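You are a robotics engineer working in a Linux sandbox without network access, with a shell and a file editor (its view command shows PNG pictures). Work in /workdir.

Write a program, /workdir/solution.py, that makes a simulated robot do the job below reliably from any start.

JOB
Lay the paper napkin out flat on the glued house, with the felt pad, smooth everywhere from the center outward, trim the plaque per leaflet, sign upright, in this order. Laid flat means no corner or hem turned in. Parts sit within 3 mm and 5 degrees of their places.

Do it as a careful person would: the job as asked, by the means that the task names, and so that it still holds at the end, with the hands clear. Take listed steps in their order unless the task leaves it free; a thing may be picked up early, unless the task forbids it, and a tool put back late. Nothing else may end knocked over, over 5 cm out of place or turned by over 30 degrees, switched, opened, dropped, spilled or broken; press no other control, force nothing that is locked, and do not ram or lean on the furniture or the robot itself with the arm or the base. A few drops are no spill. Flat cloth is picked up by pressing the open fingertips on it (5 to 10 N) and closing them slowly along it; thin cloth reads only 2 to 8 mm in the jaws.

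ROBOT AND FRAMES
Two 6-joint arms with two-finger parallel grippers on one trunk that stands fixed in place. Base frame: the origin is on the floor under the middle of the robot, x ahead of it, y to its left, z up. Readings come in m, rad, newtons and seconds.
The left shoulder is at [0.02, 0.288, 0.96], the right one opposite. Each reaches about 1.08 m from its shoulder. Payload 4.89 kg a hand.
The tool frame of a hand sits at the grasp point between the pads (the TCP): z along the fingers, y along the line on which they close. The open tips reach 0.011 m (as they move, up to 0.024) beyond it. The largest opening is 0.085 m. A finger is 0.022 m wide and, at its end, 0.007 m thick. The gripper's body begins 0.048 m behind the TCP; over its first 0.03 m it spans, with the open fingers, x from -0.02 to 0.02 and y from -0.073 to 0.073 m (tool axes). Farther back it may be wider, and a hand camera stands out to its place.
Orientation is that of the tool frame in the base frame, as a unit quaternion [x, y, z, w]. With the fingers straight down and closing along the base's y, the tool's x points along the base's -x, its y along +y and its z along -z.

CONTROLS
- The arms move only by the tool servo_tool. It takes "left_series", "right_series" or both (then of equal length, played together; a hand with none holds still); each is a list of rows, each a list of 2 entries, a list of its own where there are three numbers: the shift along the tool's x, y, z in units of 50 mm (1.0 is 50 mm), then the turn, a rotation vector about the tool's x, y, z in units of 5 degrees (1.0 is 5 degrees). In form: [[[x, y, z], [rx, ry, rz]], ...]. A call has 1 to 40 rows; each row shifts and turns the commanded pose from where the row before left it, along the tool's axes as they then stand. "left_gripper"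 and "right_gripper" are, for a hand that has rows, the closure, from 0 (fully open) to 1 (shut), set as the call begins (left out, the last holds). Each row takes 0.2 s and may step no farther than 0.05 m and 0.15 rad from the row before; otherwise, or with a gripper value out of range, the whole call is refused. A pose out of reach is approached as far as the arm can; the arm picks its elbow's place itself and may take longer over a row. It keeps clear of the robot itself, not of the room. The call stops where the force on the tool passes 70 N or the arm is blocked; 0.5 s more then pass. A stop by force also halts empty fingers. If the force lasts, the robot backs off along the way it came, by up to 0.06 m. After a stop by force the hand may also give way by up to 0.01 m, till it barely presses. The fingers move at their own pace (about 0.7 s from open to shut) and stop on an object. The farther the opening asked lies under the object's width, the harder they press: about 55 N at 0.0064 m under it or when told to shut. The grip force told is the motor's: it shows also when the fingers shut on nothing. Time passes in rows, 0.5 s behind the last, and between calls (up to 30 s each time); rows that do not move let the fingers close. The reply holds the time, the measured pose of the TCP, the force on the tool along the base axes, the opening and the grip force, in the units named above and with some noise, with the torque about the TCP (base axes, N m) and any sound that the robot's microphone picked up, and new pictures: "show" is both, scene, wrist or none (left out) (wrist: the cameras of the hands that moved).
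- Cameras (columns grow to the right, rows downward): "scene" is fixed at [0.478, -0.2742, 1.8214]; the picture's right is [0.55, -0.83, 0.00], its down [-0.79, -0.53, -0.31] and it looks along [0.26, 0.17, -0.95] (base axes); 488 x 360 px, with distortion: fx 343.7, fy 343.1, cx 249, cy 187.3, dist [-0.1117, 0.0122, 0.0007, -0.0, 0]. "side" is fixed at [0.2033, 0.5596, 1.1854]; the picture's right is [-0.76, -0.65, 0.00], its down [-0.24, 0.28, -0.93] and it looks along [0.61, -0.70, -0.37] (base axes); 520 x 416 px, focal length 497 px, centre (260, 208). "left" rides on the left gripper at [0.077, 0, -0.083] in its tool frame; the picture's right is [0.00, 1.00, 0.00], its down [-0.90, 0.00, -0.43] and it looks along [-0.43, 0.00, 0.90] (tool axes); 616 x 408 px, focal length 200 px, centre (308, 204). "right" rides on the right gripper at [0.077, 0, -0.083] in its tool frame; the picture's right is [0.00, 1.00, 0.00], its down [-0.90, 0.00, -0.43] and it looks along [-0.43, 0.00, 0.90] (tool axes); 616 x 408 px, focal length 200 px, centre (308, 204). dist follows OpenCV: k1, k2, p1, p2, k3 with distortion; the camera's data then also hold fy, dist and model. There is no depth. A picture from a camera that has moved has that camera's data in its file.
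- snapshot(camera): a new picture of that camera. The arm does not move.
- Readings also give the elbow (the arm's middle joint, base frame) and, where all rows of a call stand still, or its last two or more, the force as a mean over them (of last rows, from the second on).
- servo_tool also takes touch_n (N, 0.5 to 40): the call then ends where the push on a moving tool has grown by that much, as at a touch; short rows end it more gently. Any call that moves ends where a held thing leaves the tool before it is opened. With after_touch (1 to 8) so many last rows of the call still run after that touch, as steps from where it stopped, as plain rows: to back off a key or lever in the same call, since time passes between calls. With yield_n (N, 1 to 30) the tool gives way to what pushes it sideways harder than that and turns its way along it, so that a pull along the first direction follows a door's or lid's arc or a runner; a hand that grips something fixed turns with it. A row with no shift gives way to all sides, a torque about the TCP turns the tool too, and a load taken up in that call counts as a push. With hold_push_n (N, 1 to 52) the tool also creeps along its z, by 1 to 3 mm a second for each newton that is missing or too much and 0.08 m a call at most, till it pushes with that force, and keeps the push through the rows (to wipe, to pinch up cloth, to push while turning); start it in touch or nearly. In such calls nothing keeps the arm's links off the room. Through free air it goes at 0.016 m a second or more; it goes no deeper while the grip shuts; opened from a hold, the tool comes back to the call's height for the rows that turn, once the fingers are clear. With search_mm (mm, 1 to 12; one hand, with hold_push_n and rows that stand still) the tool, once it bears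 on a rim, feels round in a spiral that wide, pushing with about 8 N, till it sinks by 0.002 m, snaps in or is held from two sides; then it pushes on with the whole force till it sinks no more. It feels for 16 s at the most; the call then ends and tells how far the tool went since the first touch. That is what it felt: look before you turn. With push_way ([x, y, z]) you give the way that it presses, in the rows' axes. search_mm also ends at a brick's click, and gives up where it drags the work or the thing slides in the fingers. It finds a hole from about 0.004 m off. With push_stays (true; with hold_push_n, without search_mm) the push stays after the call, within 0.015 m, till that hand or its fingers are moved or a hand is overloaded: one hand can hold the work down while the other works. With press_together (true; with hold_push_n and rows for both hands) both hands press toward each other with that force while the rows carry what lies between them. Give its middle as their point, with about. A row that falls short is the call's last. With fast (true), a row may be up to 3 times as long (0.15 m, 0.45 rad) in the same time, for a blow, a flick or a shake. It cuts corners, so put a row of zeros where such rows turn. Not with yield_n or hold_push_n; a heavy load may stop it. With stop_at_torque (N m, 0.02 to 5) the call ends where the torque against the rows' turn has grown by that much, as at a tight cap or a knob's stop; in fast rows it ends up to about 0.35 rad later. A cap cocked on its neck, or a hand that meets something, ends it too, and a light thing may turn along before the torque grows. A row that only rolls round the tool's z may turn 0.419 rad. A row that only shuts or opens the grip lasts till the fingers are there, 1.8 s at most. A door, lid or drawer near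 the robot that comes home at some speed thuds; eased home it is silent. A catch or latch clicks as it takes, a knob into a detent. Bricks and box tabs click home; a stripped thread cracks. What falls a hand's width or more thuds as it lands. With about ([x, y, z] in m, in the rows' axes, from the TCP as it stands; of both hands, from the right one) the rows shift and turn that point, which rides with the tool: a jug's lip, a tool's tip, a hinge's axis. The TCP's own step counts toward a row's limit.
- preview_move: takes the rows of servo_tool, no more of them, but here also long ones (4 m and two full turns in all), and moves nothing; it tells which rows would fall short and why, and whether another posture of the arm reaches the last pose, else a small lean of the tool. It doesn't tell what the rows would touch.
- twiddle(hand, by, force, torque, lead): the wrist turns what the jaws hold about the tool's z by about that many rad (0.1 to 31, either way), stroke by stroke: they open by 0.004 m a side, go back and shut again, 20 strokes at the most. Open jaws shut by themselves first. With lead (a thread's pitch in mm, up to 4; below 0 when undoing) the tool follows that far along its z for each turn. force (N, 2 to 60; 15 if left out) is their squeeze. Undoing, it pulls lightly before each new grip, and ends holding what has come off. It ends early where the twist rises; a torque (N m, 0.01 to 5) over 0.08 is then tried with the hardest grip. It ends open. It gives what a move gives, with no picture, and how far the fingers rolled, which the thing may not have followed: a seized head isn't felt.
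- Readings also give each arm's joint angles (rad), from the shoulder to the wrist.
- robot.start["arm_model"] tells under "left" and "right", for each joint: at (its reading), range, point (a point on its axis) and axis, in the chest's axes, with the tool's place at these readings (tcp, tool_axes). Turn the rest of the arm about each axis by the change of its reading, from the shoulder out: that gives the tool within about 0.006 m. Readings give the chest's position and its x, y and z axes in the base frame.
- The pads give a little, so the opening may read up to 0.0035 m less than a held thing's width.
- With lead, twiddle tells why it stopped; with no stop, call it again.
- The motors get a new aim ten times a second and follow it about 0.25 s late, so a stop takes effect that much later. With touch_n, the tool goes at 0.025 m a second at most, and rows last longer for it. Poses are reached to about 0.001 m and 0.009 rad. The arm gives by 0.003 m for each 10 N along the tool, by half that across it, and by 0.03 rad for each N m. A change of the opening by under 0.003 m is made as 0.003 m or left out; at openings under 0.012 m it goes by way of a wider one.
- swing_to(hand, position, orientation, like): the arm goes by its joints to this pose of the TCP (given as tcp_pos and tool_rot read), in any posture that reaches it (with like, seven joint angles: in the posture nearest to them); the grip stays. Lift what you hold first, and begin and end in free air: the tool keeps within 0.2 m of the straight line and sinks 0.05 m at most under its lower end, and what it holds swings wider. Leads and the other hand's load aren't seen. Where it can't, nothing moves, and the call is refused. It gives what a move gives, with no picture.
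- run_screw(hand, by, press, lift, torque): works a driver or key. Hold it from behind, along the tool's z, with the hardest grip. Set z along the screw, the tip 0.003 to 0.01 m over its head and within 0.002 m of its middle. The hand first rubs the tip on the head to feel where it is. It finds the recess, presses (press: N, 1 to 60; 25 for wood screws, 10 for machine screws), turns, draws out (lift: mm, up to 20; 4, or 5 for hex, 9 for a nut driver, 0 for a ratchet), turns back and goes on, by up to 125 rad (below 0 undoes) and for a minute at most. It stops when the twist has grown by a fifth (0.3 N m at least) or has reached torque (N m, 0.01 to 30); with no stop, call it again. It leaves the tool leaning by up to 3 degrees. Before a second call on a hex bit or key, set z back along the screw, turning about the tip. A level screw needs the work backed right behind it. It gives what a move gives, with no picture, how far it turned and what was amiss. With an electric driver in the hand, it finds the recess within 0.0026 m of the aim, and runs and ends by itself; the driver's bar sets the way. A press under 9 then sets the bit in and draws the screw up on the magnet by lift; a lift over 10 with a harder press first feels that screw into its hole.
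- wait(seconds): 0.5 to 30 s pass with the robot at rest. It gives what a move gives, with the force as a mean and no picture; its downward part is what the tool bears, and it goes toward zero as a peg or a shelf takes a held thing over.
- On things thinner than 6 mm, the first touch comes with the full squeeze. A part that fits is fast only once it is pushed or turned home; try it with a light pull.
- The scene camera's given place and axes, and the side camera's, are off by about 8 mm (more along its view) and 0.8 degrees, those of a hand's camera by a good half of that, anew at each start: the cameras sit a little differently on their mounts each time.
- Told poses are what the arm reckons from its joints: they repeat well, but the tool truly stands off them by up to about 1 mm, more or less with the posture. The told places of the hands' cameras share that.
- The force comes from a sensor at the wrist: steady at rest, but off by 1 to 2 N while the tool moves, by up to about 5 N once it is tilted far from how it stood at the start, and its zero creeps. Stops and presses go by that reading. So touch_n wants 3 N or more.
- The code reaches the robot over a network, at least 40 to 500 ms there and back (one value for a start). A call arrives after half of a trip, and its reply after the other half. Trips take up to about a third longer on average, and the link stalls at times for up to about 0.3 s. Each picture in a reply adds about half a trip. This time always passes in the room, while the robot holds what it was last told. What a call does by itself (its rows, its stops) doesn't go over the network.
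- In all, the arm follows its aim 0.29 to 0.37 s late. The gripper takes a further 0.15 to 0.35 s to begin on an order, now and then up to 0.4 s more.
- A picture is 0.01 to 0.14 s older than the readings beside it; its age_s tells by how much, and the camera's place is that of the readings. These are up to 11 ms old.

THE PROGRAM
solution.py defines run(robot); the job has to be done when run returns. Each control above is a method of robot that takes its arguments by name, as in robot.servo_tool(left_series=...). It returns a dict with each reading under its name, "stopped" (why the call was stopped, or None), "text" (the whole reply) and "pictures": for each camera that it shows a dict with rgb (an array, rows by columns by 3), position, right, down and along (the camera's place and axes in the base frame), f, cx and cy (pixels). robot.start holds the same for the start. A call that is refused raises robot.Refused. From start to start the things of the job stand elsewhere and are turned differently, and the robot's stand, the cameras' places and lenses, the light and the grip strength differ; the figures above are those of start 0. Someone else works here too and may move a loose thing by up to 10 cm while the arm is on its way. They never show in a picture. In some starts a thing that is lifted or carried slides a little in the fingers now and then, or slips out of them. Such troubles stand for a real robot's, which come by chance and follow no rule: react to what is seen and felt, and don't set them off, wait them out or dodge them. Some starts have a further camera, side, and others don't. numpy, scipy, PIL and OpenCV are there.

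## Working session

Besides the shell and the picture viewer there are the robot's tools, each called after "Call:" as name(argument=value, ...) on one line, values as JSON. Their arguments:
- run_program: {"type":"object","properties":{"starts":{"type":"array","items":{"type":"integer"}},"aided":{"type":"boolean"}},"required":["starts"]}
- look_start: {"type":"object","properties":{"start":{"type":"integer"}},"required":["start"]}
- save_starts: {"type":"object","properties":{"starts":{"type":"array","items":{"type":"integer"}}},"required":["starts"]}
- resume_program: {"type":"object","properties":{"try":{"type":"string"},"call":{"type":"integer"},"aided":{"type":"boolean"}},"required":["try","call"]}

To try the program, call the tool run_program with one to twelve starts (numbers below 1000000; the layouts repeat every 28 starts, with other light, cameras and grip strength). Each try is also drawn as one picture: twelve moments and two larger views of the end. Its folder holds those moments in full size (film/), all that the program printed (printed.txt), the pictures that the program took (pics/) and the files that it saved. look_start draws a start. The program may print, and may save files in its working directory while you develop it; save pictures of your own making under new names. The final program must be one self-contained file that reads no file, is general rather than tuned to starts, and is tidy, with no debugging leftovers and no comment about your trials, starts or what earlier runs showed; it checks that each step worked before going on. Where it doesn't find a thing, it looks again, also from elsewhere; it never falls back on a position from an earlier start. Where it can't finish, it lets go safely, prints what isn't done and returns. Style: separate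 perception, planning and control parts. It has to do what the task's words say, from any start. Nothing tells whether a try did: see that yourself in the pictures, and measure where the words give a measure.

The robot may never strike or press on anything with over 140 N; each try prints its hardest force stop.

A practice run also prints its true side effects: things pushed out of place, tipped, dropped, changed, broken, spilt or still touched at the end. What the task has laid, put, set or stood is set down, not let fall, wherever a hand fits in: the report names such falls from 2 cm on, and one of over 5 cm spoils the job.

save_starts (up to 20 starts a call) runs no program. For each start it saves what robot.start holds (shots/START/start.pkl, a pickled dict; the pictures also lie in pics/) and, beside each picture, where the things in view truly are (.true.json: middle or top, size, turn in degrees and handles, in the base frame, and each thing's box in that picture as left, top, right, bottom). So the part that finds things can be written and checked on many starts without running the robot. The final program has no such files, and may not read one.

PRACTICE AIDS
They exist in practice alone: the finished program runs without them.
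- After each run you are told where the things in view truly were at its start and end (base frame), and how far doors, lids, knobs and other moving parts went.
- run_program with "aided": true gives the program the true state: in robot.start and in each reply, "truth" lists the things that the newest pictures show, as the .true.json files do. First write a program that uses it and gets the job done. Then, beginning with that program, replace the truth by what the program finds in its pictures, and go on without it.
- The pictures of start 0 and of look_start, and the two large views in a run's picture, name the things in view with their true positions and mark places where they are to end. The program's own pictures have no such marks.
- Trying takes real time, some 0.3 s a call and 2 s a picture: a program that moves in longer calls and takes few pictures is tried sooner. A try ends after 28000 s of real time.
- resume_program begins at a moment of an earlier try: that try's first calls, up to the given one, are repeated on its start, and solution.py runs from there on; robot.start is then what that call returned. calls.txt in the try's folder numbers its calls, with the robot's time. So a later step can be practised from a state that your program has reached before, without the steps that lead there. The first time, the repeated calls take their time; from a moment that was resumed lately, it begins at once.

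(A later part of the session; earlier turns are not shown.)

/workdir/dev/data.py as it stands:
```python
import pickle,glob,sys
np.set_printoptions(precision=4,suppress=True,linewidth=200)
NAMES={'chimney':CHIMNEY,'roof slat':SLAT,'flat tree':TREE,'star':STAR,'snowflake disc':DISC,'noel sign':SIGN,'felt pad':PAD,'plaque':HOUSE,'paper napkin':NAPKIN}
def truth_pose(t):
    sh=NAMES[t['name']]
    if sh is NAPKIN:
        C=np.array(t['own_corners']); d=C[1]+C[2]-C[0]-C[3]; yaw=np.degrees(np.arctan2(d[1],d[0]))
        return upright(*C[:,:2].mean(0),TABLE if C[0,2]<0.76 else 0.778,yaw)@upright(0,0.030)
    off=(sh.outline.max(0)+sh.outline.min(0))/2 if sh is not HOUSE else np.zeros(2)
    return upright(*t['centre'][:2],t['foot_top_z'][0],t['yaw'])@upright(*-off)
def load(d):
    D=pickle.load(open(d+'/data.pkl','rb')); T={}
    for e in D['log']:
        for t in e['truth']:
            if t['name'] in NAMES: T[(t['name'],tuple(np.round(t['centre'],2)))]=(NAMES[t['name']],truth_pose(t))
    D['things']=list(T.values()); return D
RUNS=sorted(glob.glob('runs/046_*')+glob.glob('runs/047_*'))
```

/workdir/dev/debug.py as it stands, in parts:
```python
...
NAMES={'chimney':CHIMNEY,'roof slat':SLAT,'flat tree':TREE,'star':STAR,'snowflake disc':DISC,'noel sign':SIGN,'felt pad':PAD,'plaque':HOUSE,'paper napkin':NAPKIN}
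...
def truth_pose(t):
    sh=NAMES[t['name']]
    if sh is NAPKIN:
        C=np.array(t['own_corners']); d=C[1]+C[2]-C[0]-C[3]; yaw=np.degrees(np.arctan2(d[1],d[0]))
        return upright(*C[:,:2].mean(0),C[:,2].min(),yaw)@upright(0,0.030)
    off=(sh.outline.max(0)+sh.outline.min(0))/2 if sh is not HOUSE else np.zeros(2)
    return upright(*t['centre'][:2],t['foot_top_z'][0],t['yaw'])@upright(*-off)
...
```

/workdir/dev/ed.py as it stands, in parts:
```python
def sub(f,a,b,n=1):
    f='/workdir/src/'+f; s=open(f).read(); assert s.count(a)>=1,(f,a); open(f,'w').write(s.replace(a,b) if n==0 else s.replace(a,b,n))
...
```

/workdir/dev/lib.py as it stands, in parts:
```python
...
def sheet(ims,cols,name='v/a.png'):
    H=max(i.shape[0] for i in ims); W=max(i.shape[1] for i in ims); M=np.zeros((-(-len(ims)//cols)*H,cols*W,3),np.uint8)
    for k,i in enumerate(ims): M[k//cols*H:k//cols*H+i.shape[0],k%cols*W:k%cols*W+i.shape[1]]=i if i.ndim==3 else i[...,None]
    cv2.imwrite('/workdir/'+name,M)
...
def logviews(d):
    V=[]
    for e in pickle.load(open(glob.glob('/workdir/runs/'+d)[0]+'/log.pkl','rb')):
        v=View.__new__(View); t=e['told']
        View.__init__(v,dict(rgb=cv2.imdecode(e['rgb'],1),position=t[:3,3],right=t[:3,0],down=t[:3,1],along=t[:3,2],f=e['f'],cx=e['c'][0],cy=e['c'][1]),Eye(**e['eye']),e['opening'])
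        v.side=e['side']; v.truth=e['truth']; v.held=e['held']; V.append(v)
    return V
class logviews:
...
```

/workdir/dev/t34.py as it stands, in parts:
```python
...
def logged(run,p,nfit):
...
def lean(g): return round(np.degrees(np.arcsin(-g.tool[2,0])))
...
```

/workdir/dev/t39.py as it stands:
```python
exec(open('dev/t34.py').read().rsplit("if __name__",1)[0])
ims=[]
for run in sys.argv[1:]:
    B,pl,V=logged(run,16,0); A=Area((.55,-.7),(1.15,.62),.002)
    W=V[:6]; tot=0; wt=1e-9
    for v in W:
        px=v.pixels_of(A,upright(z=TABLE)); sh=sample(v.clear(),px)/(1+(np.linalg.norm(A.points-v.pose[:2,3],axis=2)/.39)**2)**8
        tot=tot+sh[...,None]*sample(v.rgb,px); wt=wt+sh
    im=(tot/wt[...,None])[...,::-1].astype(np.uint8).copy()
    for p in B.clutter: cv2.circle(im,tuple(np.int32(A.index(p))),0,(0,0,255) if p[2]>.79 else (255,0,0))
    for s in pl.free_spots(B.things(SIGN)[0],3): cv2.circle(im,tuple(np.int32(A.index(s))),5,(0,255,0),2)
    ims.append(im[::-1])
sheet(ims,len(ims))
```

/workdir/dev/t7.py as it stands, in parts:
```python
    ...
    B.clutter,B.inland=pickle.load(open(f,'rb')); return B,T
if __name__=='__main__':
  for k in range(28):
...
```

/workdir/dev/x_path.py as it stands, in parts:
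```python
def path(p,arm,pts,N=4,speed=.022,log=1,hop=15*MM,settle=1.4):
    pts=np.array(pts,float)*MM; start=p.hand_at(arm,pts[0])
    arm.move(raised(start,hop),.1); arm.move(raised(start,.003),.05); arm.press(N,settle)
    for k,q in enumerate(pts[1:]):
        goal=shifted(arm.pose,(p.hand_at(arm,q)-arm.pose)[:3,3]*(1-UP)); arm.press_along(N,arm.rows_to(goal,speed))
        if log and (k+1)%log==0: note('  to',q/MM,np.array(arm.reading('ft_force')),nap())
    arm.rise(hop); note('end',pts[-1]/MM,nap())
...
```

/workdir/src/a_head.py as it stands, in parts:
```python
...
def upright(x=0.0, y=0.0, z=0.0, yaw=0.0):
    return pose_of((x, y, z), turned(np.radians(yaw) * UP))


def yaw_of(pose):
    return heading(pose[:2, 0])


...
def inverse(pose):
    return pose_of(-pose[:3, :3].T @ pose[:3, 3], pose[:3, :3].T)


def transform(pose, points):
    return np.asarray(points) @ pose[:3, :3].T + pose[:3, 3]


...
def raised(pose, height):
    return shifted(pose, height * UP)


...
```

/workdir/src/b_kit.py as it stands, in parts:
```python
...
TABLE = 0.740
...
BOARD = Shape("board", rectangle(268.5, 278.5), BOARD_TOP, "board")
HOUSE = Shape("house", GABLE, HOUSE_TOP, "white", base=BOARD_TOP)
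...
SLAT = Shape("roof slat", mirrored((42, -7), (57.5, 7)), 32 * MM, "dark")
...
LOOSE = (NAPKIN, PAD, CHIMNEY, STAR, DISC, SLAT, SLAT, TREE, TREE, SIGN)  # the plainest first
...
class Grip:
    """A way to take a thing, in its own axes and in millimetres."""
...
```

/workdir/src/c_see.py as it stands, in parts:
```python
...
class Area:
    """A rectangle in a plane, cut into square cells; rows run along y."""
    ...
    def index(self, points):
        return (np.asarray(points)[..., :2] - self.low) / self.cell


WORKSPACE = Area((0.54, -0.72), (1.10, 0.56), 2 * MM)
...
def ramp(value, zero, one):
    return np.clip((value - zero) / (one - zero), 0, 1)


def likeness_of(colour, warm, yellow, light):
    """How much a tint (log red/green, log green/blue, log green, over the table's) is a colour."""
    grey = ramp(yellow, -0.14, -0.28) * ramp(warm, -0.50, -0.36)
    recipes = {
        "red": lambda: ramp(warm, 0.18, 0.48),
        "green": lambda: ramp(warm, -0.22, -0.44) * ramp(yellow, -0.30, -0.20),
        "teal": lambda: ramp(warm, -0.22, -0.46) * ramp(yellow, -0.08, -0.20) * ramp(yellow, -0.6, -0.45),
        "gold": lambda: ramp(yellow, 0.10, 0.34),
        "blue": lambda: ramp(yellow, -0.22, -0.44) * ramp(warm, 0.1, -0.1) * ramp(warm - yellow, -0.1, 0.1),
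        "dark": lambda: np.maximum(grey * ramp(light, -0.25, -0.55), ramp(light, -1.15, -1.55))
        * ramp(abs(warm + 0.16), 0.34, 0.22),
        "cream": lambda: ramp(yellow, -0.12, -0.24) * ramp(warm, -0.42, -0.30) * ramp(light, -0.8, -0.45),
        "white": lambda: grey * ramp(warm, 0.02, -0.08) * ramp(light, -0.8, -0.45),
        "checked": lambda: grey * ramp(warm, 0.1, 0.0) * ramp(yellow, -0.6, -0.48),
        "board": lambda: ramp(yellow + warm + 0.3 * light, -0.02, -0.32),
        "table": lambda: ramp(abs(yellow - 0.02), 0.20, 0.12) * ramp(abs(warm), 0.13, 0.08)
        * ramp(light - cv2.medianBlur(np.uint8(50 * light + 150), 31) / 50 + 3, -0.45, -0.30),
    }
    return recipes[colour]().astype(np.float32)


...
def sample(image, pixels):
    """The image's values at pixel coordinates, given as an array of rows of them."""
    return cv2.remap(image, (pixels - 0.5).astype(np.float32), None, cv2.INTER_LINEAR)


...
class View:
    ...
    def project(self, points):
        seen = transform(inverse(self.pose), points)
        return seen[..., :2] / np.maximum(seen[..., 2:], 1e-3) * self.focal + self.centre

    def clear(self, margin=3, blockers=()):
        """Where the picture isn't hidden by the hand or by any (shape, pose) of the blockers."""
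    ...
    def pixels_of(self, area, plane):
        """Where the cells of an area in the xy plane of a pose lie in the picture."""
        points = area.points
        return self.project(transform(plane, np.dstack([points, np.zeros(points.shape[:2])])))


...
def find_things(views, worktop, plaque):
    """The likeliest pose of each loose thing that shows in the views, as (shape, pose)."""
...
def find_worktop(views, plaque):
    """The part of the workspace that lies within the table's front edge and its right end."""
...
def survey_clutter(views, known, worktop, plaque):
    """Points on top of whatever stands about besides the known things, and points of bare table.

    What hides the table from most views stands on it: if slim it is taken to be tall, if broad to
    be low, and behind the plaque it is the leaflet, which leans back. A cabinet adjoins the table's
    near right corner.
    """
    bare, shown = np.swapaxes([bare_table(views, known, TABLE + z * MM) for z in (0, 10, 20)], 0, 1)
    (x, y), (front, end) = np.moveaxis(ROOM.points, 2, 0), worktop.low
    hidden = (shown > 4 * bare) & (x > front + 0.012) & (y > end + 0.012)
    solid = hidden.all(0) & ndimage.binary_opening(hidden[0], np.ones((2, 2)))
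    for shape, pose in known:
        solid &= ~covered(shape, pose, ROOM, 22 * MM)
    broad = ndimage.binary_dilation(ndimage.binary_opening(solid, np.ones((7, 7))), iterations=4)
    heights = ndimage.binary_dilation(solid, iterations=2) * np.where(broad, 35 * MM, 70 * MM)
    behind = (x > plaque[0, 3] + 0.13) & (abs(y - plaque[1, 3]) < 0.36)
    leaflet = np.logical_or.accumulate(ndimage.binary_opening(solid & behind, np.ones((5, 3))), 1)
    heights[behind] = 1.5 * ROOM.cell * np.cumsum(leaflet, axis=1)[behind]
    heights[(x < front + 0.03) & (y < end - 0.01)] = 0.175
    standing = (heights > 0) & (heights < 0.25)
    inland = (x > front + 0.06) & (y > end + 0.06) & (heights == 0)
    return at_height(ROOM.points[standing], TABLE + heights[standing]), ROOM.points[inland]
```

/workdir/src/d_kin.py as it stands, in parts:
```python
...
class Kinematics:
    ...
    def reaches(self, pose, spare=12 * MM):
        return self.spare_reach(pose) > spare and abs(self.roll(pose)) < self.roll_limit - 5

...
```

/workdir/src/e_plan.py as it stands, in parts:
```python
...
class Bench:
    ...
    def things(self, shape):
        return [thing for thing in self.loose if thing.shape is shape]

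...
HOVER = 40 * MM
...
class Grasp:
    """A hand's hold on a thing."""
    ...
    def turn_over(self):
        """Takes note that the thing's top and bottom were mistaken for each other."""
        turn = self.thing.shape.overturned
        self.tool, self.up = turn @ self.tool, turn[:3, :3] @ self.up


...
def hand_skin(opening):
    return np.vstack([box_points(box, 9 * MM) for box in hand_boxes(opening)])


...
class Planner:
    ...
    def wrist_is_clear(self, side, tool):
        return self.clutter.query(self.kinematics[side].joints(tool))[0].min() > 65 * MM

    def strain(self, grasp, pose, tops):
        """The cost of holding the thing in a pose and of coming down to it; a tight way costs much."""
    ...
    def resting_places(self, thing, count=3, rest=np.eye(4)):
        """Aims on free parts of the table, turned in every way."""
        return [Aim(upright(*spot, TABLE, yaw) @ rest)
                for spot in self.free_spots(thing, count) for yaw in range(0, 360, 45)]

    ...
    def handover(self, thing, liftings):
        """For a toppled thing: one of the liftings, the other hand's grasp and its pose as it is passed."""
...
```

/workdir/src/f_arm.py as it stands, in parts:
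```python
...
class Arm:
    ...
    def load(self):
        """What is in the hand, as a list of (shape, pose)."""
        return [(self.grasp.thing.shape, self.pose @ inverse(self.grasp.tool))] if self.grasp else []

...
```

```bash
cd /workdir; cat > dev/t40.py <<'E'
exec(open('dev/t34.py').read().rsplit("if __name__",1)[0])
run='089_start154'
B,pl,V=logged(run,37,1)
L=pickle.load(open('runs/%s/log.pkl'%run,'rb'))
th=B.things(SLAT)[0]
print(L[35]['held'][0],L[36]['held'], L[35]['side'])
tool=L[35]['held'][1]
th.pose=V[35].tool@inverse(tool)
g=Grasp('right',th,Grip(-34.5,0,0,32,3),tool,.032,.052,0,inverse(th.pose)[:3,2])
g.turn_over()
f,s,pose=pl.handover(th,[(0,g)])
print(s.grip,lean(s),s.tool[:3,:3].round(2),s.up,pose[:3,3],s.opening)
tops=B.tops('left',th)
for p in pl.resting_places(th,12)[:32]:
    t=p.pose@s.tool; print(p.pose[:2,3]*1e3,round(yaw_of(p.pose)),round(pl.strain(s,p.pose,tops),1),K['left'].reaches(raised(t,HOVER),.001),pl.wrist_is_clear('left',t),round(transform(t,hand_skin(s.opening))[:,2].min()-TABLE,4))
E
python3 dev/t40.py 2>&1 | cut -c1-200
```

```text
roof slat None right
Grip(x=0, y=0, yaw=0, width=14, tips=22.5, cost=0.0) -8 [[ 0.99 -0.    0.14]
 [-0.   -1.   -0.  ]
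 [ 0.14  0.   -0.99]] [0. 0. 1.] [0.7661 0.1862 0.8324] 0.034
[745. 200.] 0 inf False True 0.0233
[745. 200.] 45 0.1 True True 0.0233
[745. 200.] 90 0.1 True True 0.0233
[745. 200.] 135 0.0 True True 0.0233
[745. 200.] 180 0.0 True True 0.0233
[745. 200.] -135 0.0 True True 0.0233
[745. 200.] -90 0.1 True True 0.0233
[745. 200.] -45 0.1 True True 0.0233
[850. 210.] 0 inf False True 0.0233
[850. 210.] 45 0.1 True True 0.0233
[850. 210.] 90 0.1 True True 0.0233
[850. 210.] 135 0.0 True True 0.0233
[850. 210.] 180 0.0 True True 0.0233
[850. 210.] -135 0.0 True True 0.0233
[850. 210.] -90 0.1 True True 0.0233
[850. 210.] -45 0.1 True True 0.0233
[ 715. -390.] 0 inf False True 0.0233
[ 715. -390.] 45 inf False True 0.0233
[ 715. -390.] 90 inf False True 0.0233
[ 715. -390.] 135 inf False True 0.0233
[ 715. -390.] 180 inf False True 0.0233
[ 715. -390.] -135 inf False True 0.0233
[ 715. -390.] -90 inf False True 0.0233
[ 715. -390.] -45 inf False True 0.0233
[955. 210.] 0 inf False True 0.0233
[955. 210.] 45 0.1 True True 0.0233
[955. 210.] 90 inf False True 0.0233
[955. 210.] 135 inf False True 0.0233
[955. 210.] 180 inf False True 0.0233
[955. 210.] -135 inf False True 0.0233
[955. 210.] -90 8.1 True True 0.0233
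[955. 210.] -45 0.1 True True 0.0233
```

```bash
cd /workdir; python3 dev/t39.py 089_start147 089_start154 088_start121 2>&1 | tail -2; cat dev/t33.py | head -40; cat dev/lib.py
```

```text
exec(open('/workdir/dev/lib.py').read())
def note(*a): pass
import multiprocessing as mp,os
def one(d):
    V=logviews(d); 
    if len(V)<17: return ''
    W=V[:16]; last={v.side:v.eye for v in W}; V6=W[:6]
    for v in V6: v.eye=last[v.side]
    T=[t for v in V6 for t in v.truth if t['name'] in NAMES]
    if not T: return ''
    P=[truth_pose(t) for t in T if t['name']=='plaque'][0]
    top=find_worktop(V6,P); F=find_things(V6,top,P)
    bad=[sh.name for sh,p in F if min([distance(truth_pose(t),p) for t in T if NAMES[t['name']] is sh] or [0])>.008]
    S=sightings(SIGN,V6,top,count=3,avoid=[(BOARD,P),*F[:-1]]); return '%s:%s%s'%(d.split('start')[1],'/'.join('%.0f'%(100*f.support) for f in S[:2]),'' if len(F)==10 and not bad else str((len(F),bad)))
R=[os.path.basename(d) for d in sorted(glob.glob('runs/08[28]_*')) if os.path.exists(d+'/log.pkl')]
with mp.Pool(2) as p: print(' '.join(p.map(one,R,1)))
import glob as _g
exec(''.join(open(f).read() for f in sorted(_g.glob('/workdir/src/[a-e]_*.py')))+open('/workdir/dev/data.py').read())
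import time
def mkviews(D):
    eyes={}; V=[]
    for e in D['log']:
        h=e['side']
        if h not in eyes: eyes[h]=Eye(inverse(e['tool'])@camera_pose(e['picture']))
        v=View(e['picture'],eyes[h],e['opening']); v.tag=e['tag']; v.side=h; V.append(v)
    for h in eyes: eyes[h].wood=table_tint([v for v in V if v.side==h and v.tag=='survey'])
    return eyes,V
def err(shape,p,T):
    d=inverse(T)@p; per=360/shape.symmetry
    return d[:2,3]*1e3,(yaw_of(d)+per/2)%per-per/2
def calibrated(D,show=False):
    eyes,V=mkviews(D); P={}; I=np.eye(4)
    f=sightings(HOUSE,[v for v in V if v.tag=='survey'],WORKSPACE,count=2)[0]
    for h in HANDS:
        g=fit_pose([(HOUSE,I)],f.pose,[v for v in V if v.side==h and v.tag=='calib'],searches=(16,8,4,2),calibrate=True)
        g=fit_pose([(HOUSE,I),(BOARD,I)],g.pose,[v for v in V if v.side==h and v.tag in('calib','survey')],searches=(4,2,2),calibrate=True)
        P[h]=g.pose; T=[T for s,T in D['things'] if s is HOUSE][0]
        if show: print(h,eyes[h].wood.round(2),'%.2f %.2f'%(f.support,g.support),'cam',(eyes[h].error[:3,3]*1e3).round(1),np.degrees(turn_of(eyes[h].error)).round(2),'house',np.round(g.pose[:2,3]*1e3-T[:2,3]*1e3,1),'%.2f'%err(HOUSE,g.pose,T)[1])
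    return eyes,V,P
def cached(d):
    import os
    if not os.path.exists(d+'/cal.pkl'):
        D=load(d); eyes,V,P=calibrated(D); pickle.dump(({h:eyes[h].error for h in eyes},P),open(d+'/cal.pkl','wb'))
    D=load(d); eyes,V=mkviews(D); E,P=pickle.load(open(d+'/cal.pkl','rb'))
    for h in eyes: eyes[h].error=E[h]
    return D,eyes,V,P
def overlay(v,things,s=2,mask=True):
    im=cv2.resize(v.rgb[...,::-1].astype(np.uint8),None,fx=s,fy=s,interpolation=cv2.INTER_CUBIC); cl=v.clear()
    if mask:
        c,_=cv2.findContours(cv2.resize(v.clear(0),None,fx=s,fy=s,interpolation=cv2.INTER_NEAREST),cv2.RETR_LIST,cv2.CHAIN_APPROX_NONE); cv2.drawContours(im,c,-1,(0,255,255),1)
    for sh,T in things:
        for p in contour(sh,T,v,cl)[1]: cv2.circle(im,tuple(np.round((p*s-0.5)*16).astype(int)),12,(255,0,255),-1,shift=4)
    return im
def sheet(ims,cols,name='v/a.png'):
    H=max(i.shape[0] for i in ims); W=max(i.shape[1] for i in ims); M=np.zeros((-(-len(ims)//cols)*H,cols*W,3),np.uint8)
    for k,i in enumerate(ims): M[k//cols*H:k//cols*H+i.shape[0],k%cols*W:k%cols*W+i.shape[1]]=i if i.ndim==3 else i[...,None]
    cv2.imwrite('/workdir/'+name,M)
SHAPES={s.name:s for s in NAMES.values()}
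def logviews(d):
    V=[]
    for e in pickle.load(open(glob.glob('/workdir/runs/'+d)[0]+'/log.pkl','rb')):
        v=View.__new__(View); t=e['told']
        View.__init__(v,dict(rgb=cv2.imdecode(e['rgb'],1),position=t[:3,3],right=t[:3,0],down=t[:3,1],along=t[:3,2],f=e['f'],cx=e['c'][0],cy=e['c'][1]),Eye(**e['eye']),e['opening'])
        v.side=e['side']; v.truth=e['truth']; v.held=e['held']; V.append(v)
    return V
class logviews:
    def __init__(s,d): s.L=pickle.load(open(glob.glob('/workdir/runs/'+d)[0]+'/log.pkl','rb'))
    def __len__(s): return len(s.L)
    def __getitem__(s,i):
        if isinstance(i,slice): return [s[k] for k in range(*i.indices(len(s.L)))]
        e=s.L[i]; v=View.__new__(View); t=e['told']
        View.__init__(v,dict(rgb=cv2.imdecode(e['rgb'],1),position=t[:3,3],right=t[:3,0],down=t[:3,1],along=t[:3,2],f=e['f'],cx=e['c'][0],cy=e['c'][1]),Eye(**e['eye']),e['opening'])
        v.side=e['side']; v.truth=e['truth']; v.held=e['held']; return v
def note(*a): pass
def truth_error(*a): return ''
def brief(*a): return ''
```

View /workdir/v/a.png

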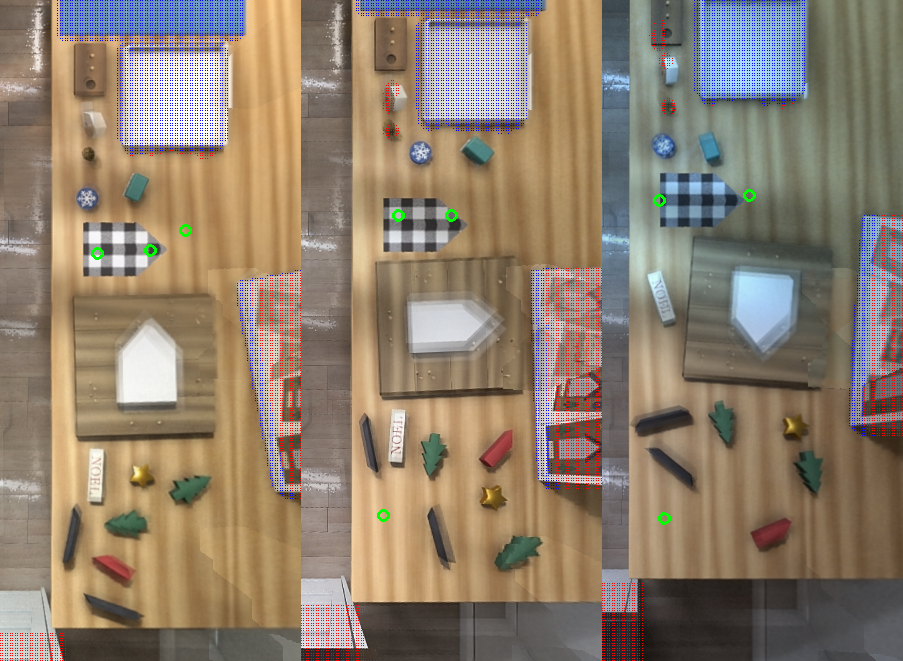

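```bash
cd /workdir; cat > dev/t41.py <<'E'
exec(open('/workdir/dev/lib.py').read())
import multiprocessing as mp,os
def one(d):
    V=logviews(d)
    if len(V)<17: return
    W=V[:16]; last={v.side:v.eye for v in W}; V6=W[:6]
    for v in V6: v.eye=last[v.side]
    T=[t for v in W for t in v.truth]
    if not T: return
    P=[truth_pose(t) for t in T if t['name']=='plaque'][0]
    top=find_worktop(V6,P); F=find_things(V6,top,P)
    L=[dict(e,truth=None) for e in V.L[:6]]
    for e in L: e['eye']=last[e['side']].__dict__
    pickle.dump((L,P,top.low,[(s.name,p) for s,p in F],{t['name']:t for t in T if t['name'] not in NAMES}),open('exp/sv_%s.pkl'%d,'wb'))
R=[os.path.basename(d) for d in sorted(glob.glob('runs/08[2689]_*')) if os.path.exists(d+'/log.pkl')]
with mp.Pool(2) as p: p.map(one,R,1)
E
time python3 dev/t41.py; ls exp/sv_* | wc -l; python3 - <<'E'
import pickle,glob
for f in sorted(glob.glob('/workdir/exp/sv_089*147*')):
    for n,t in pickle.load(open(f,'rb'))[4].items(): print(n,{k:v for k,v in t.items() if k in('centre','size','yaw','top','foot_top_z')})
E
```

```text
47
glued house {'top': [0.832, -0.12, 0.778], 'size': [0.108, 0.145], 'yaw': 2.0}
tiny house {'centre': [0.727, 0.375, 0.773], 'size': [0.044, 0.02, 0.066], 'yaw': -84.0, 'foot_top_z': [0.74, 0.806]}
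favor base {'centre': [0.725, 0.48, 0.753], 'size': [0.1, 0.06, 0.027], 'yaw': -90.0, 'foot_top_z': [0.74, 0.767]}
gold tree {'centre': [0.727, 0.307, 0.772], 'size': [0.025, 0.025, 0.065], 'yaw': -180.0, 'foot_top_z': [0.74, 0.805]}
white tray {'centre': [0.89, 0.425, 0.751], 'size': [0.2, 0.2, 0.022], 'yaw': -90.0, 'foot_top_z': [0.74, 0.762]}
leaflet {'centre': [1.15, -0.134, 0.873], 'size': [0.42, 0.193, 0.265], 'yaw': -79.0, 'foot_top_z': [0.74, 1.005]}
real	1m15.824s
user	2m27.180s
sys	0m1.582s
```

```bash
cd /workdir; cat > dev/t42.py <<'E'
exec(open('/workdir/dev/lib.py').read())
def loadsv(f):
    L,P,low,F,T=pickle.load(open(f,'rb')); V=logviews.__new__(logviews); V.L=L; V=V[:6]
    sh={s.name:s for s in LOOSE}; known=[(BOARD,P),(HOUSE,P),*[(sh[n],p) for n,p in F]]
    return V,P,replace(WORKSPACE,low=low),known,T
def mosaic(V,A):
    tot=0; wt=1e-9
    for v in V:
        px=v.pixels_of(A,upright(z=TABLE)); sh=sample(v.clear(),px)/(1+(np.linalg.norm(A.points-v.pose[:2,3],axis=2)/.39)**2)**8
        tot=tot+sh[...,None]*sample(v.rgb,px); wt=wt+sh
    return (tot/wt[...,None])[...,::-1].astype(np.uint8).copy()
if __name__=='__main__':
  import multiprocessing as mp
  def one(f):
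    V,P,top,known,T=loadsv(f); cl,inl=survey_clutter(V,known,top,P); tall=cl[cl[:,2]>TABLE+.05]
    out=[]; real=np.zeros(len(cl),bool)
    for n in ('gold tree','tiny house','favor base'):
        if n in T:
            c=np.array(T[n]['centre'][:2]); d=np.linalg.norm((cl if n[0]=='f' else tall)[:,:2]-c,axis=1).min(); out.append('.' if d<.012 else n[0].upper())
    lim=T['gold tree']['centre'][1]-.04 if 'gold tree' in T else .25
    false=cl[(cl[:,1]<lim)&(cl[:,0]<P[0,3]+.13)&(cl[:,1]>top.low[1])&(cl[:,0]<.99)]
    if 'white tray' in T: false=false[(abs(false[:,:2]-T['white tray']['centre'][:2])>.135).any(1)]
    return f.split('start')[1][:-4]+':'+''.join(out)+(str(len(false)) if len(false) else '')
  with mp.Pool(2) as p: print(' '.join(p.map(one,sorted(glob.glob('exp/sv_*')),1)))
E
time python3 dev/t42.py; sed -i 's/hidden = (shown > 4 \* bare)/hidden = (shown > 2 * bare)/' src/c_see.py; python3 dev/t42.py;  sed -i 's/hidden = (shown > 2 \* bare)/hidden = (shown > 1.4 * bare)/' src/c_see.py; python3 dev/t42.py
```

```text
112:..F 113:..F 114:..F 115:..F 116:..F 117:..F 118:..F 119:..F 120:..F 121:... 122:..F 123:..F 126:..F 127:..F 137:..F 142:..F 147:GTF 149:... 150:..F 161:..F 177:..F 178:..F 189:..F 119:..F 121:... 122:..F 124:..F 125:..F 128:..F 129:..F39 130:..F 131:..F 132:..F 133:..F 134:..F 140:..F59 142:..F 147:GTF 149:..F 150:..F 154:..F 156:..F37 160:..F49 161:..F 163:..F 165:..F 167:..F
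112:..F 113:..F 114:..F 115:... 116:... 117:... 118:... 119:..F86 120:..F 121:... 122:..F 123:... 126:..F 127:..F 137:..F 142:..F 147:..F 149:... 150:..F 161:..F 177:..F 178:..F 189:..F 119:..F86 121:... 122:... 124:..F 125:... 128:... 129:...142 130:..F38 131:... 132:... 133:..F 134:..F 140:...464 142:..F 147:..F 149:... 150:..F 154:..F 156:..F116 160:...99 161:..F 163:... 165:..F 167:..F
112:..F 113:.T.248 114:.TF46 115:.T. 116:.T. 117:.T.46 118:.T. 119:...186 120:.T.105 121:.T.32 122:.T.52 123:.T. 126:...67 127:.TF 137:.TF 142:.T.24 147:... 149:.T. 150:.T.77 161:.T.13 177:.T.13 178:.T.59 189:.T.46 119:...186 121:.T.18 122:.T.52 124:.T.61 125:.T.13 128:.T.31 129:.T.265 130:.T.76 131:.T. 132:.T.200 133:.T.34 134:.T.41 140:...1064 142:.T.34 147:... 149:.T. 150:.T.80 154:..F 156:.T.256 160:.T.300 161:.T.22 163:.T.3 165:.T.163 167:.T.139
real	0m5.615s
user	0m9.726s
sys	0m1.029s
```

```bash
cd /workdir; sed -i 's/hidden = (shown > 1.4 \* bare)/hidden = (shown > 2 * bare)/' src/c_see.py; cat > dev/t43.py <<'E'
exec(open('dev/t42.py').read().rsplit("if __name__",1)[0])
ims=[]; A=Area((.55,-.7),(1.15,.62),.002)
for s in sys.argv[1:]:
    V,P,top,known,T=loadsv(sorted(glob.glob('exp/sv_*start%s.pkl'%s))[-1]); cl,inl=survey_clutter(V,known,top,P); im=mosaic(V,A)
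    for p in cl: cv2.circle(im,tuple(np.int32(A.index(p))),0,(0,0,255) if p[2]>.79 else (255,0,0))
    for p in inl[::3]: cv2.circle(im,tuple(np.int32(A.index(p))),0,(0,160,0))
    ims.append(im[::-1])
sheet(ims,len(ims))
E
python3 dev/t43.py 119 129 140 160 156
```

```text
(no output)
```

View /workdir/v/a.png

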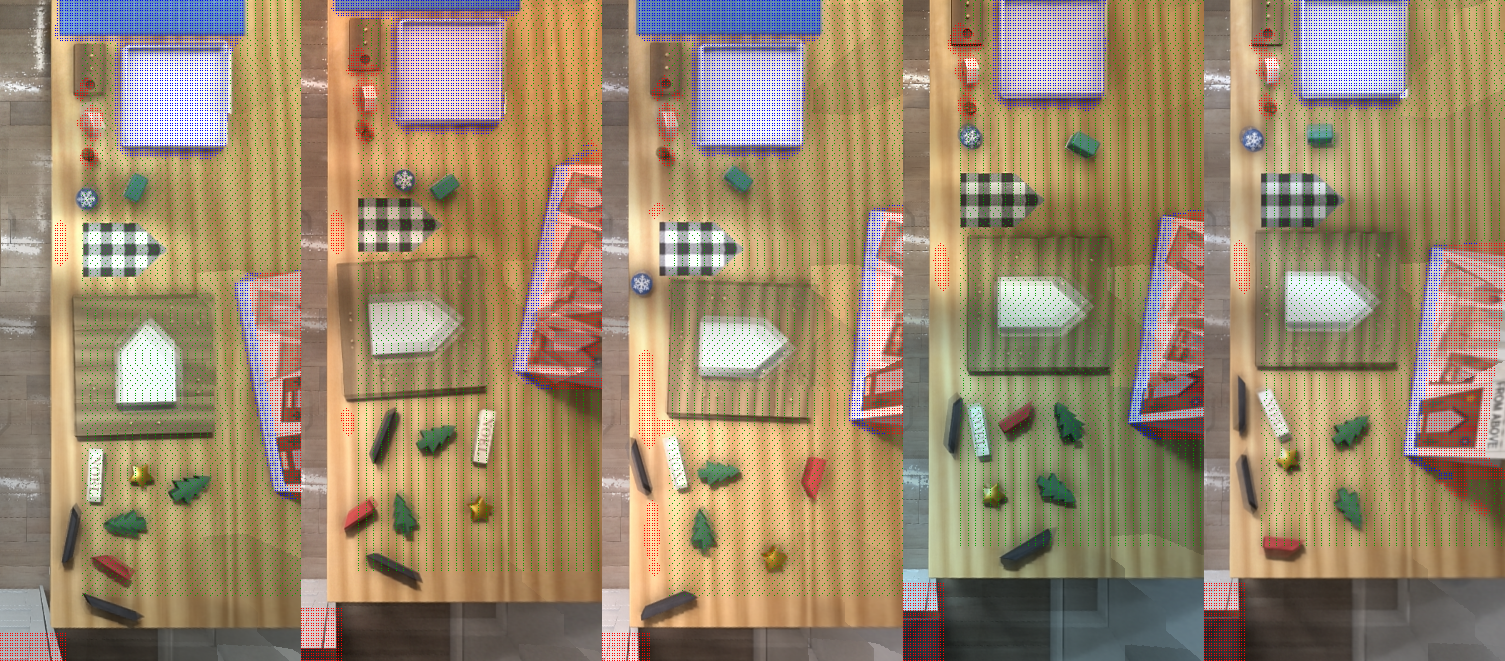

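```bash
cd /workdir; cat > dev/t44.py <<'E'
exec(open('dev/t42.py').read().rsplit("if __name__",1)[0])
for s in sys.argv[1:]:
    V,P,top,known,T=loadsv(sorted(glob.glob('exp/sv_*start%s.pkl'%s))[-1]); cl,inl=survey_clutter(V,known,top,P)
    f=cl[(cl[:,0]<top.low[0]+.06)&(cl[:,1]<.2)&(cl[:,1]>top.low[1])].copy(); f[:,2]=TABLE
    h=np.array([[*T['tiny house']['centre'][:2],.80],[*T['tiny house']['centre'][:2],.77]])
    for name,pts in (('glare',f),('house',h)):
      o=[]
      for v in V:
        if not len(pts): continue
        px=v.project(pts[None]); ok=sample(v.clear(6,known),px)[0]>0
        if ok.sum()>=min(5,len(pts)): o.append('%s %s %s'%(v.side[0],np.median(sample(v.rgb,px)[0][ok],0).astype(int),np.round(np.median(sample(v.tint,px)[0][ok][:,:2],0)-v.eye.wood,2)))
      print(s,name,' | '.join(o))
E
python3 dev/t44.py 119 129 140 160 147
```

```text
119 glare l [254 248 185] [-0.14 -0.05] | r [245 224 173] [-0.07 -0.09] | r [244 219 170] [-0.06 -0.09] | l [254 253 199] [-0.15 -0.1 ] | l [254 251 196] [-0.14 -0.09]
119 house l [250 248 234] [-0.15 -0.28] | r [155 153 145] [-0.15 -0.27] | l [253 253 253] [-0.16 -0.33] | l [243 244 240] [-0.15 -0.31]
129 glare l [254 205 141] [-0.11 -0.05] | r [254 226 169] [-0.14 -0.09] | r [254 226 174] [-0.14 -0.11] | r [254 223 174] [-0.13 -0.12] | l [239 176 119] [-0.03 -0.04] | l [246 191 139] [-0.07 -0.1 ]
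129 house l [255 249 227] [-0.28 -0.32] | l [215 186 167] [-0.18 -0.31] | l [196 167 152] [-0.17 -0.32]
140 glare l [204 169 126] [-0.01 -0.03] | r [254 221 161] [-0.12 -0.05] | r [254 233 178] [-0.17 -0.09] | r [254 223 171] [-0.13 -0.1 ] | l [230 192 145] [-0.02 -0.03] | l [210 173 129] [-0.01 -0.02]
140 house l [210 207 203] [-0.17 -0.28] | l [239 237 237] [-0.18 -0.3 ] | l [239 237 239] [-0.18 -0.31]
160 glare l [254 219 149] [-0.07 -0.04] | r [205 231 201] [-0.11 -0.13] | r [180 198 172] [-0.1  -0.13] | l [241 199 134] [-0.03 -0.03] | l [253 218 156] [-0.08 -0.08]
160 house l [234 229 210] [-0.19 -0.32] | l [205 197 179] [-0.18 -0.31] | l [199 192 174] [-0.18 -0.31]
147 glare 
147 house l [213 200 184] [-0.13 -0.24] | r [187 175 157] [-0.13 -0.26] | l [224 221 217] [-0.18 -0.31] | l [197 189 182] [-0.15 -0.28]
```

```bash
cd /workdir; cat dev/ed.py; python3 - <<'E'
exec(open('dev/ed.py').read())
sub('c_see.py','ramp(abs(yellow - 0.02), 0.20, 0.12) * ramp(abs(warm), 0.13, 0.08)','ramp(abs(yellow - 0.01), 0.20, 0.13) * ramp(abs(warm + 0.045), 0.18, 0.12)')
s=open('dev/t42.py').read()
s=s.replace("    return f.split('start')","    w=find_worktop(V,P).low; out.append('' if np.allclose(w,top.low,atol=.006) else str(np.round(np.subtract(w,top.low)*1e3)))\n    return f.split('start')")
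open('dev/t42.py','w').write(s)
E
python3 dev/t42.py
```

```text
def sub(f,a,b,n=1):
    f='/workdir/src/'+f; s=open(f).read(); assert s.count(a)>=1,(f,a); open(f,'w').write(s.replace(a,b) if n==0 else s.replace(a,b,n))
def cut(f,a,b,new=''):
    f='/workdir/src/'+f; s=open(f).read(); i=s.index(a); j=s.index(b,i+1) if b else len(s); open(f,'w').write(s[:i]+new+s[j:])
112:..F 113:..F 114:..F 115:..F 116:..F 117:..F 118:..F 119:..F 120:..F 121:..F 122:..F 123:..F 126:..F 127:..F 137:..F 142:..F 147:..F 149:..F 150:..F 161:..F 177:..F 178:..F 189:..F 119:..F 121:..F 122:..F 124:..F 125:..F 128:..F 129:..F 130:..F 131:..F 132:..F 133:..F 134:..F 140:..F[-15.   0.]152 142:..F 147:..F 149:..F 150:..F 154:..F 156:..F 160:..F 161:..F 163:..F 165:..F 167:..F
```

```bash
cd /workdir; python3 - <<'E'
exec(open('dev/ed.py').read())
sub('c_see.py','hidden = (shown > 2 * bare) & (x > front + 0.012) & (y > end + 0.012)','hidden = (shown > 2 * bare) & (x > front + 0.05) & (y > end + 0.012)')
sub('c_see.py','''    inland = (x > front + 0.06) & (y > end + 0.06) & (heights == 0)
''','''    leftmost = max(pose[1, 3] for _, pose in known)
    inland = (x > front + 0.06) & (y > end + 0.06) & (y < leftmost + 0.09) & (heights == 0)
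''')
sub('c_see.py','''    """Points on top of whatever stands about besides the known things, and points of bare table.
''','''    """Points on top of whatever stands about, and points of bare table among the known things.
''')
E
python3 dev/t42.py; cat dev/t25.py | head -50; tail -25 runs/089_start161/notes.txt | cut -c1-200
```

```text
112:..F 113:..F 114:..F 115:..F 116:..F 117:..F 118:..F 119:..F 120:..F 121:..F 122:..F 123:..F 126:..F 127:..F 137:..F 142:..F 147:..F 149:..F 150:..F 161:..F 177:..F 178:..F 189:..F 119:..F 121:..F 122:..F 124:..F 125:..F 128:..F 129:..F 130:..F 131:..F 132:..F 133:..F 134:..F 140:..F[-15.   0.] 142:..F 147:..F 149:..F 150:..F 154:..F 156:..F 160:..F 161:..F 163:..F 165:..F 167:..F
exec(open("dev/t23.py").read().rsplit("if __name__",1)[0])
import multiprocessing as mp
def one(k):
    rng=np.random.default_rng(k); out=[]
    B,T=real_bench(k); pl=Planner(B,K)
    for _ in range(3):
        s=pl.plaque_shift()
        if s is None: break
        B.move_plaque('left',shifted(B.plaque['left'],s))
    for p in PLACES:
        aims=aims_at(p.shape,B.plaque['left']@p.pose)
        (c,g),th=min(((pl.transfer(th,aims),th) for th in B.things(p.shape)),key=lambda o:o[0][0]); s=''
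        if c>3.5:
            c2,g2=pl.transfer(th,pl.stopovers(th,aims),limit=c-2.5)
            if g2:
                a=pl.best_aim(g2,pl.stopovers(th,aims))[1]; th.pose=a.pose; c,g=pl.transfer(th,aims); s='v'
        if not g: out.append('NONE'+p.shape.name)
        else:
            a=pl.best_aim(g,aims)[1]; h=raised(a.pose@g.tool,HOVER); pr=pl.pressing(g.side,p,h)
            out.append('%s%s%s%+d%s/%.0f%s'%(p.shape.name[:2],s,g.side[0].upper(),round(np.degrees(np.arcsin(-g.tool[2,0]))),'' if p.shape not in(TREE,STAR) else '(%d)'%g.grip.y,c,'' if angle_between(pr,h)<1 else '^%d'%angle_between(pr,h)))
        B.loose.remove(th); B.fitted.append(p)
    return '%d '%k+' '.join(out)
def two(a):
    sh,ri=PLACES[a[0]].shape,a[1]; out=''
    for k in range(0,28,3):
        rng=np.random.default_rng(k); B,pl,th,place,z=scatter(k,rng,sh); th.pose=upright(*th.pose[:2,3],z,rng.uniform(-180,180))@sh.rests[ri]
        L=pl.liftings(th); h=pl.handover(th,L); out+='+' if h else '-' if L else 'x'
    return sh.name,ri,out
with mp.Pool(2) as P:
    print('\n'.join(P.map(one,range(28))))
    print(P.map(two,[(0,-1),(1,-1),(3,1),(3,-1),(5,-1),(6,-1),(7,-1),(7,1)]))
 228 p40 again roof slat [('0.57 t0', '[-0.3 3.0 0.0 yaw-0.2 tilt0]'), ('0.23 t90', '[-20.4 20.7 7.0 yaw-0.0 tilt0]')]
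 240 p43 again roof slat [('0.15 t0', '[-24.7 -16.6 0.0 yaw0.6 tilt0]'), ('0.11 t90', '[4.5 -8.5 27.0 yaw179.6 tilt0]')]
 240 p43 upset 0.08 0.09 [-28.9 100.8 0.0 yaw53.7 tilt0] [12.5 -8.8 15.4 yaw172.3 tilt0] 0 106
 261 p49 again roof slat [('0.28 t0', '[23.1 19.4 0.0 yaw-179.4 tilt0]'), ('0.20 t90', '[-13.0 17.9 7.0 yaw0.1 tilt0]')]
 268 p50 again roof slat [('0.37 t0', '[-1.8 -0.9 0.0 yaw0.3 tilt0]'), ('0.17 t0', '[-29.8 114.5 -18.0 yaw-36.8 tilt0]')]
 280 p53 again roof slat [('0.41 t0', '[-0.6 2.0 0.0 yaw0.0 tilt0]'), ('0.14 t0', '[-23.7 -15.4 0.0 yaw0.0 tilt0]')]
 280 p53 upset 0.09 0.21 [2.8 -3.1 0.0 yaw4.2 tilt0] [3.5 -4.2 -8.4 yaw-1.2 tilt0] 0 11
 300 p59 again roof slat [('0.29 t0', '[12.5 11.2 0.0 yaw0.6 tilt0]'), ('0.20 t90', '[-13.8 16.2 7.0 yaw-0.2 tilt0]')]
 308 p60 again roof slat [('0.19 t0', '[-1.1 0.4 0.0 yaw0.6 tilt0]'), ('0.14 t90', '[30.0 -2.3 7.0 yaw-4.8 tilt0]')]
 320 p63 again roof slat [('0.38 t0', '[-0.5 1.9 0.0 yaw0.1 tilt0]'), ('0.12 t90', '[4.7 -9.2 27.0 yaw179.5 tilt0]')]
 320 p63 upset 0.07 0.16 [5.9 -9.2 27.0 yaw-179.0 tilt0] [2.3 -7.1 14.8 yaw-3.0 tilt0] 90 31
 340 p69 again roof slat [('0.23 t0', '[8.3 8.1 0.0 yaw178.3 tilt0]'), ('0.17 t90', '[4.9 -9.7 27.0 yaw178.4 tilt0]')]
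 347 p70 again roof slat [('0.27 t0', '[-0.5 1.8 0.0 yaw0.2 tilt0]'), ('0.13 t0', '[52.6 152.9 -18.0 yaw4.8 tilt0]')]
 360 p73 again roof slat [('0.40 t0', '[-0.5 1.9 0.0 yaw0.1 tilt0]'), ('0.15 t0', '[-24.9 -16.5 0.0 yaw-0.0 tilt0]')]
 360 p73 upset 0.11 0.12 [-28.6 100.0 0.0 yaw-127.1 tilt0] [-30.6 100.2 0.3 yaw-123.5 tilt0] 0 11
 380 p79 again roof slat [('0.30 t0', '[14.0 12.1 0.0 yaw0.1 tilt0]'), ('0.20 t90', '[-13.3 17.4 7.0 yaw0.3 tilt0]')]
 388 p80 again roof slat [('0.23 t0', '[-0.7 1.9 0.0 yaw0.2 tilt0]'), ('0.18 t90', '[10.1 -15.3 27.0 yaw-4.2 tilt0]')]
 401 p83 again roof slat [('0.38 t0', '[-0.6 1.7 0.0 yaw0.1 tilt0]'), ('0.15 t0', '[-22.7 -14.9 0.0 yaw0.0 tilt0]')]
 401 p83 upset 0.10 0.13 [-28.9 100.0 0.0 yaw52.9 tilt0] [-16.2 -22.7 -8.8 yaw-15.2 tilt0] 0 46
 421 p89 again roof slat [('0.27 t0', '[16.2 14.1 0.0 yaw1.1 tilt0]'), ('0.21 t90', '[-19.1 13.2 7.0 yaw179.1 tilt0]')]
 428 p90 again roof slat [('0.24 t0', '[-0.4 1.7 0.0 yaw0.2 tilt0]'), ('0.19 t90', '[12.7 -14.9 27.0 yaw-2.9 tilt0]')]
 441 p93 again roof slat [('0.42 t0', '[-0.5 1.9 0.0 yaw0.2 tilt0]'), ('0.16 t0', '[-21.2 -13.7 0.0 yaw0.0 tilt0]')]
 441 p93 upset 0.09 0.11 [10.4 -11.1 7.0 yaw-4.0 tilt0] [-1.2 21.0 9.6 yaw176.9 tilt0] 90 98
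 462 p99 again roof slat [('0.20 t0', '[8.9 7.8 0.0 yaw178.7 tilt0]'), ('0.19 t90', '[0.8 23.6 7.0 yaw180.0 tilt0]')]
 462 p99 TROUBLE the roof slat was not found
```

```bash
cd /workdir; grep -E "there|upset|TROUB" runs/089_start165/notes.txt | tail -22 | cut -c1-150; grep -nE "DROPPED|ASTRAY|BLOCKED|fetch|touch|press|DRAG|STOP|home|THUD|follow|bump|grip" runs/089_start149/notes.txt | tail -34 | cut -c1-170
```

```text
 490 p68 upset 0.94 0.94 [-10.5 -10.8 7.0 yaw179.8 tilt90] [-10.5 -10.8 6.9 yaw179.9 tilt90] 90 91
 504 p69 there roof slat 0.47 (4.4 0.0 -1.7 | 0.0 -0.0 0.0) [-14.9 -8.9 7.0 yaw179.8 tilt90]
 508 p70 there roof slat 0.15 (5.8 0.0 -1.3 | 0.0 0.0 0.0) [-15.6 -7.7 7.0 yaw179.8 tilt90]
 535 p74 upset 0.94 0.94 [-10.6 -10.9 7.0 yaw179.7 tilt90] [-10.5 -10.8 6.7 yaw179.8 tilt90] 90 91
 549 p75 there roof slat 0.48 (5.2 0.0 -1.6 | 0.0 0.1 0.0) [-15.3 -8.4 7.0 yaw179.8 tilt90]
 553 p76 there roof slat 0.19 (6.3 0.0 -1.3 | 0.0 0.1 0.0) [-16.0 -7.4 7.0 yaw179.8 tilt90]
 582 p80 upset 0.94 0.94 [-10.7 -10.7 7.0 yaw179.7 tilt90] [11.7 12.2 6.7 yaw-0.2 tilt90] 90 89
 594 p81 there roof slat 0.51 (4.6 0.0 -1.5 | 0.0 0.0 0.0) [-15.0 -8.6 7.0 yaw179.8 tilt90]
 598 p82 there roof slat 0.15 (1.8 0.0 0.2 | 0.0 -0.2 0.0) [-16.2 -7.3 7.0 yaw179.6 tilt90]
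 625 p86 upset 0.95 0.95 [11.8 12.0 7.0 yaw-0.2 tilt90] [11.8 12.0 6.8 yaw-0.2 tilt90] 90 89
 638 p87 there roof slat 0.44 (-1.4 0.0 1.6 | 0.0 -0.0 0.0) [9.7 11.8 7.0 yaw-0.2 tilt90]
 642 p88 there roof slat 0.15 (-6.6 0.0 1.1 | 0.0 0.0 0.0) [6.3 15.8 7.0 yaw-0.2 tilt90]
 669 p92 upset 0.94 0.94 [11.9 12.1 7.0 yaw-0.2 tilt90] [-10.4 -10.8 6.8 yaw179.8 tilt90] 90 91
 681 p93 there roof slat 0.50 (-5.3 0.0 1.7 | 0.0 0.1 0.0) [6.9 14.5 7.0 yaw-0.2 tilt90]
 686 p94 there roof slat 0.14 (-5.8 0.0 1.4 | 0.0 0.1 0.0) [6.8 15.1 7.0 yaw-0.2 tilt90]
 712 p98 upset 0.94 0.94 [11.7 12.2 7.0 yaw-0.2 tilt90] [11.7 12.2 6.6 yaw-0.2 tilt90] 90 89
 724 p99 there roof slat 0.47 (-1.5 0.0 1.6 | 0.0 0.0 0.0) [9.5 12.0 7.0 yaw-0.2 tilt90]
 729 p100 there roof slat 0.18 (-5.5 0.0 1.5 | 0.0 0.1 0.0) [6.8 14.9 7.0 yaw-0.2 tilt90]
 757 p104 upset 0.94 0.93 [11.8 12.2 7.0 yaw-0.2 tilt90] [-10.5 -10.7 7.4 yaw179.8 tilt90] 90 92
 770 p105 there roof slat 0.52 (-4.8 0.0 1.7 | 0.0 0.0 0.0) [7.2 14.3 7.0 yaw-0.2 tilt90]
 775 p106 there roof slat 0.18 (-2.1 0.0 -0.3 | 0.0 -0.2 0.0) [5.9 15.9 7.0 yaw-0.4 tilt90]
 779 p106 TROUBLE the roof slat could not be taken
153: 624 p80 touch [-0.   0.   0.8] rot0.3 F[-0.3  2.9  2.1] 
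154: 627 p80 press {} [ 0.4 -0.2 -0.8] rot0.3 F[-0.9  2.5 11.5] 
155: 641 p80 home [ 0.5  0.  -0.4] rot0.1 F[-2.4  1.8  9.6] 
156: 646 p81 follow left 0.62 (-0.0 0.4 0.0 | 0.0 0.0 0.1) [-1.4 0.6 0.0 yaw0.3 tilt0] nap d[ 114.1 -213.5] rot93 L[0 1 0 1] z[-38 -38 -38 -37] top-35 open1.0
164: 656 p82 fetch star ('right', Grip(x=0, y=3.6, yaw=0, width=44.8, tips=4, cost=0.0), 'lean -8 cost 0.5') 
167: 666 p84 grip 0.0453 42.6 [0.2 0.1 0.1] rot0.4 F[ 0.3  1.3 -0.3] 
170: 674 p85 DROPPED star
176: 694 p89 fetch star ('right', Grip(x=0, y=3.6, yaw=0, width=44.8, tips=4, cost=0.0), 'lean -8 cost 0.5') 
179: 704 p91 grip 0.0447 42.7 [-0.6  0.5  0.3] rot0.2 F[0.7 1.1 0.3] 
182: 712 p92 DROPPED star
188: 730 p96 fetch star ('right', Grip(x=0, y=3.6, yaw=0, width=44.8, tips=4, cost=0.0), 'lean -8 cost 0.5') 
191: 740 p98 grip 0.0453 43.1 [ 0.4 -0.3  0.4] rot0.2 F[ 1.2  0.7 -0.1] 
197: 758 p100 touch [-0.1 -0.3  4.5] rot0.4 F[1.1 0.7 0.6] 
198: 761 p100 press {} [-0.  -0.2  4.5] rot0.4 F[-1.6  0.4 12.4] 
199: 769 p100 STOP stopped in row 8 (right hand): it sank and bears again, or is held from two sides; the commanded pose is now the measured one
200: 769 p100 press {'search_mm': 4} [ 1.8  0.9 -3.5] rot0.4 F[1.3 1.5 1.4] 
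201: 781 p100 home [ 0.4  0.4 -1.1] rot0.1 F[-1.4  0.2  9.7] 
202: 788 p101 follow right 0.48 (1.8 -4.3 0.0 | 0.0 0.0 0.6) [0.2 1.3 0.0 yaw-0.1 tilt0] nap d[ 108.  -210.6] rot92 L[0 1 0 1] z[-38 -38 -38 -37] top-35 open1.0
210: 790 p102 follow right 0.60 (-0.4 -0.2 0.0 | 0.0 0.0 -0.0) [0.7 1.5 0.0 yaw-0.2 tilt0] nap d[ 108.  -210.6] rot92 L[0 1 0 1] z[-38 -38 -38 -37] top-35 open1.0
215: 793 p103 follow right 0.60 (0.5 -0.2 0.0 | 0.0 0.0 0.1) [0.1 1.7 0.0 yaw-0.1 tilt0] nap d[ 108.  -210.6] rot92 L[0 1 0 1] z[-38 -38 -38 -37] top-35 open1.0
217: 795 p104 follow right 0.59 (0.2 0.1 0.0 | 0.0 0.0 0.0) [-0.1 1.6 0.0 yaw-0.1 tilt0] nap d[ 108.  -210.6] rot92 L[0 1 0 1] z[-38 -38 -38 -37] top-35 open1.0
219: 795 p104 ASTRAY tree
224: 829 p108 fetch tree None 
229: 865 p112 fetch tree None 
234: 900 p116 fetch tree None 
239: 935 p120 fetch tree None 
244: 970 p124 fetch tree None 
249:1004 p128 fetch tree None 
254:1044 p132 fetch tree None 
259:1081 p136 fetch tree None 
264:1116 p140 fetch tree None 
269:1154 p144 fetch tree None 
274:1189 p148 fetch tree None 
279:1226 p152 fetch tree None 
```

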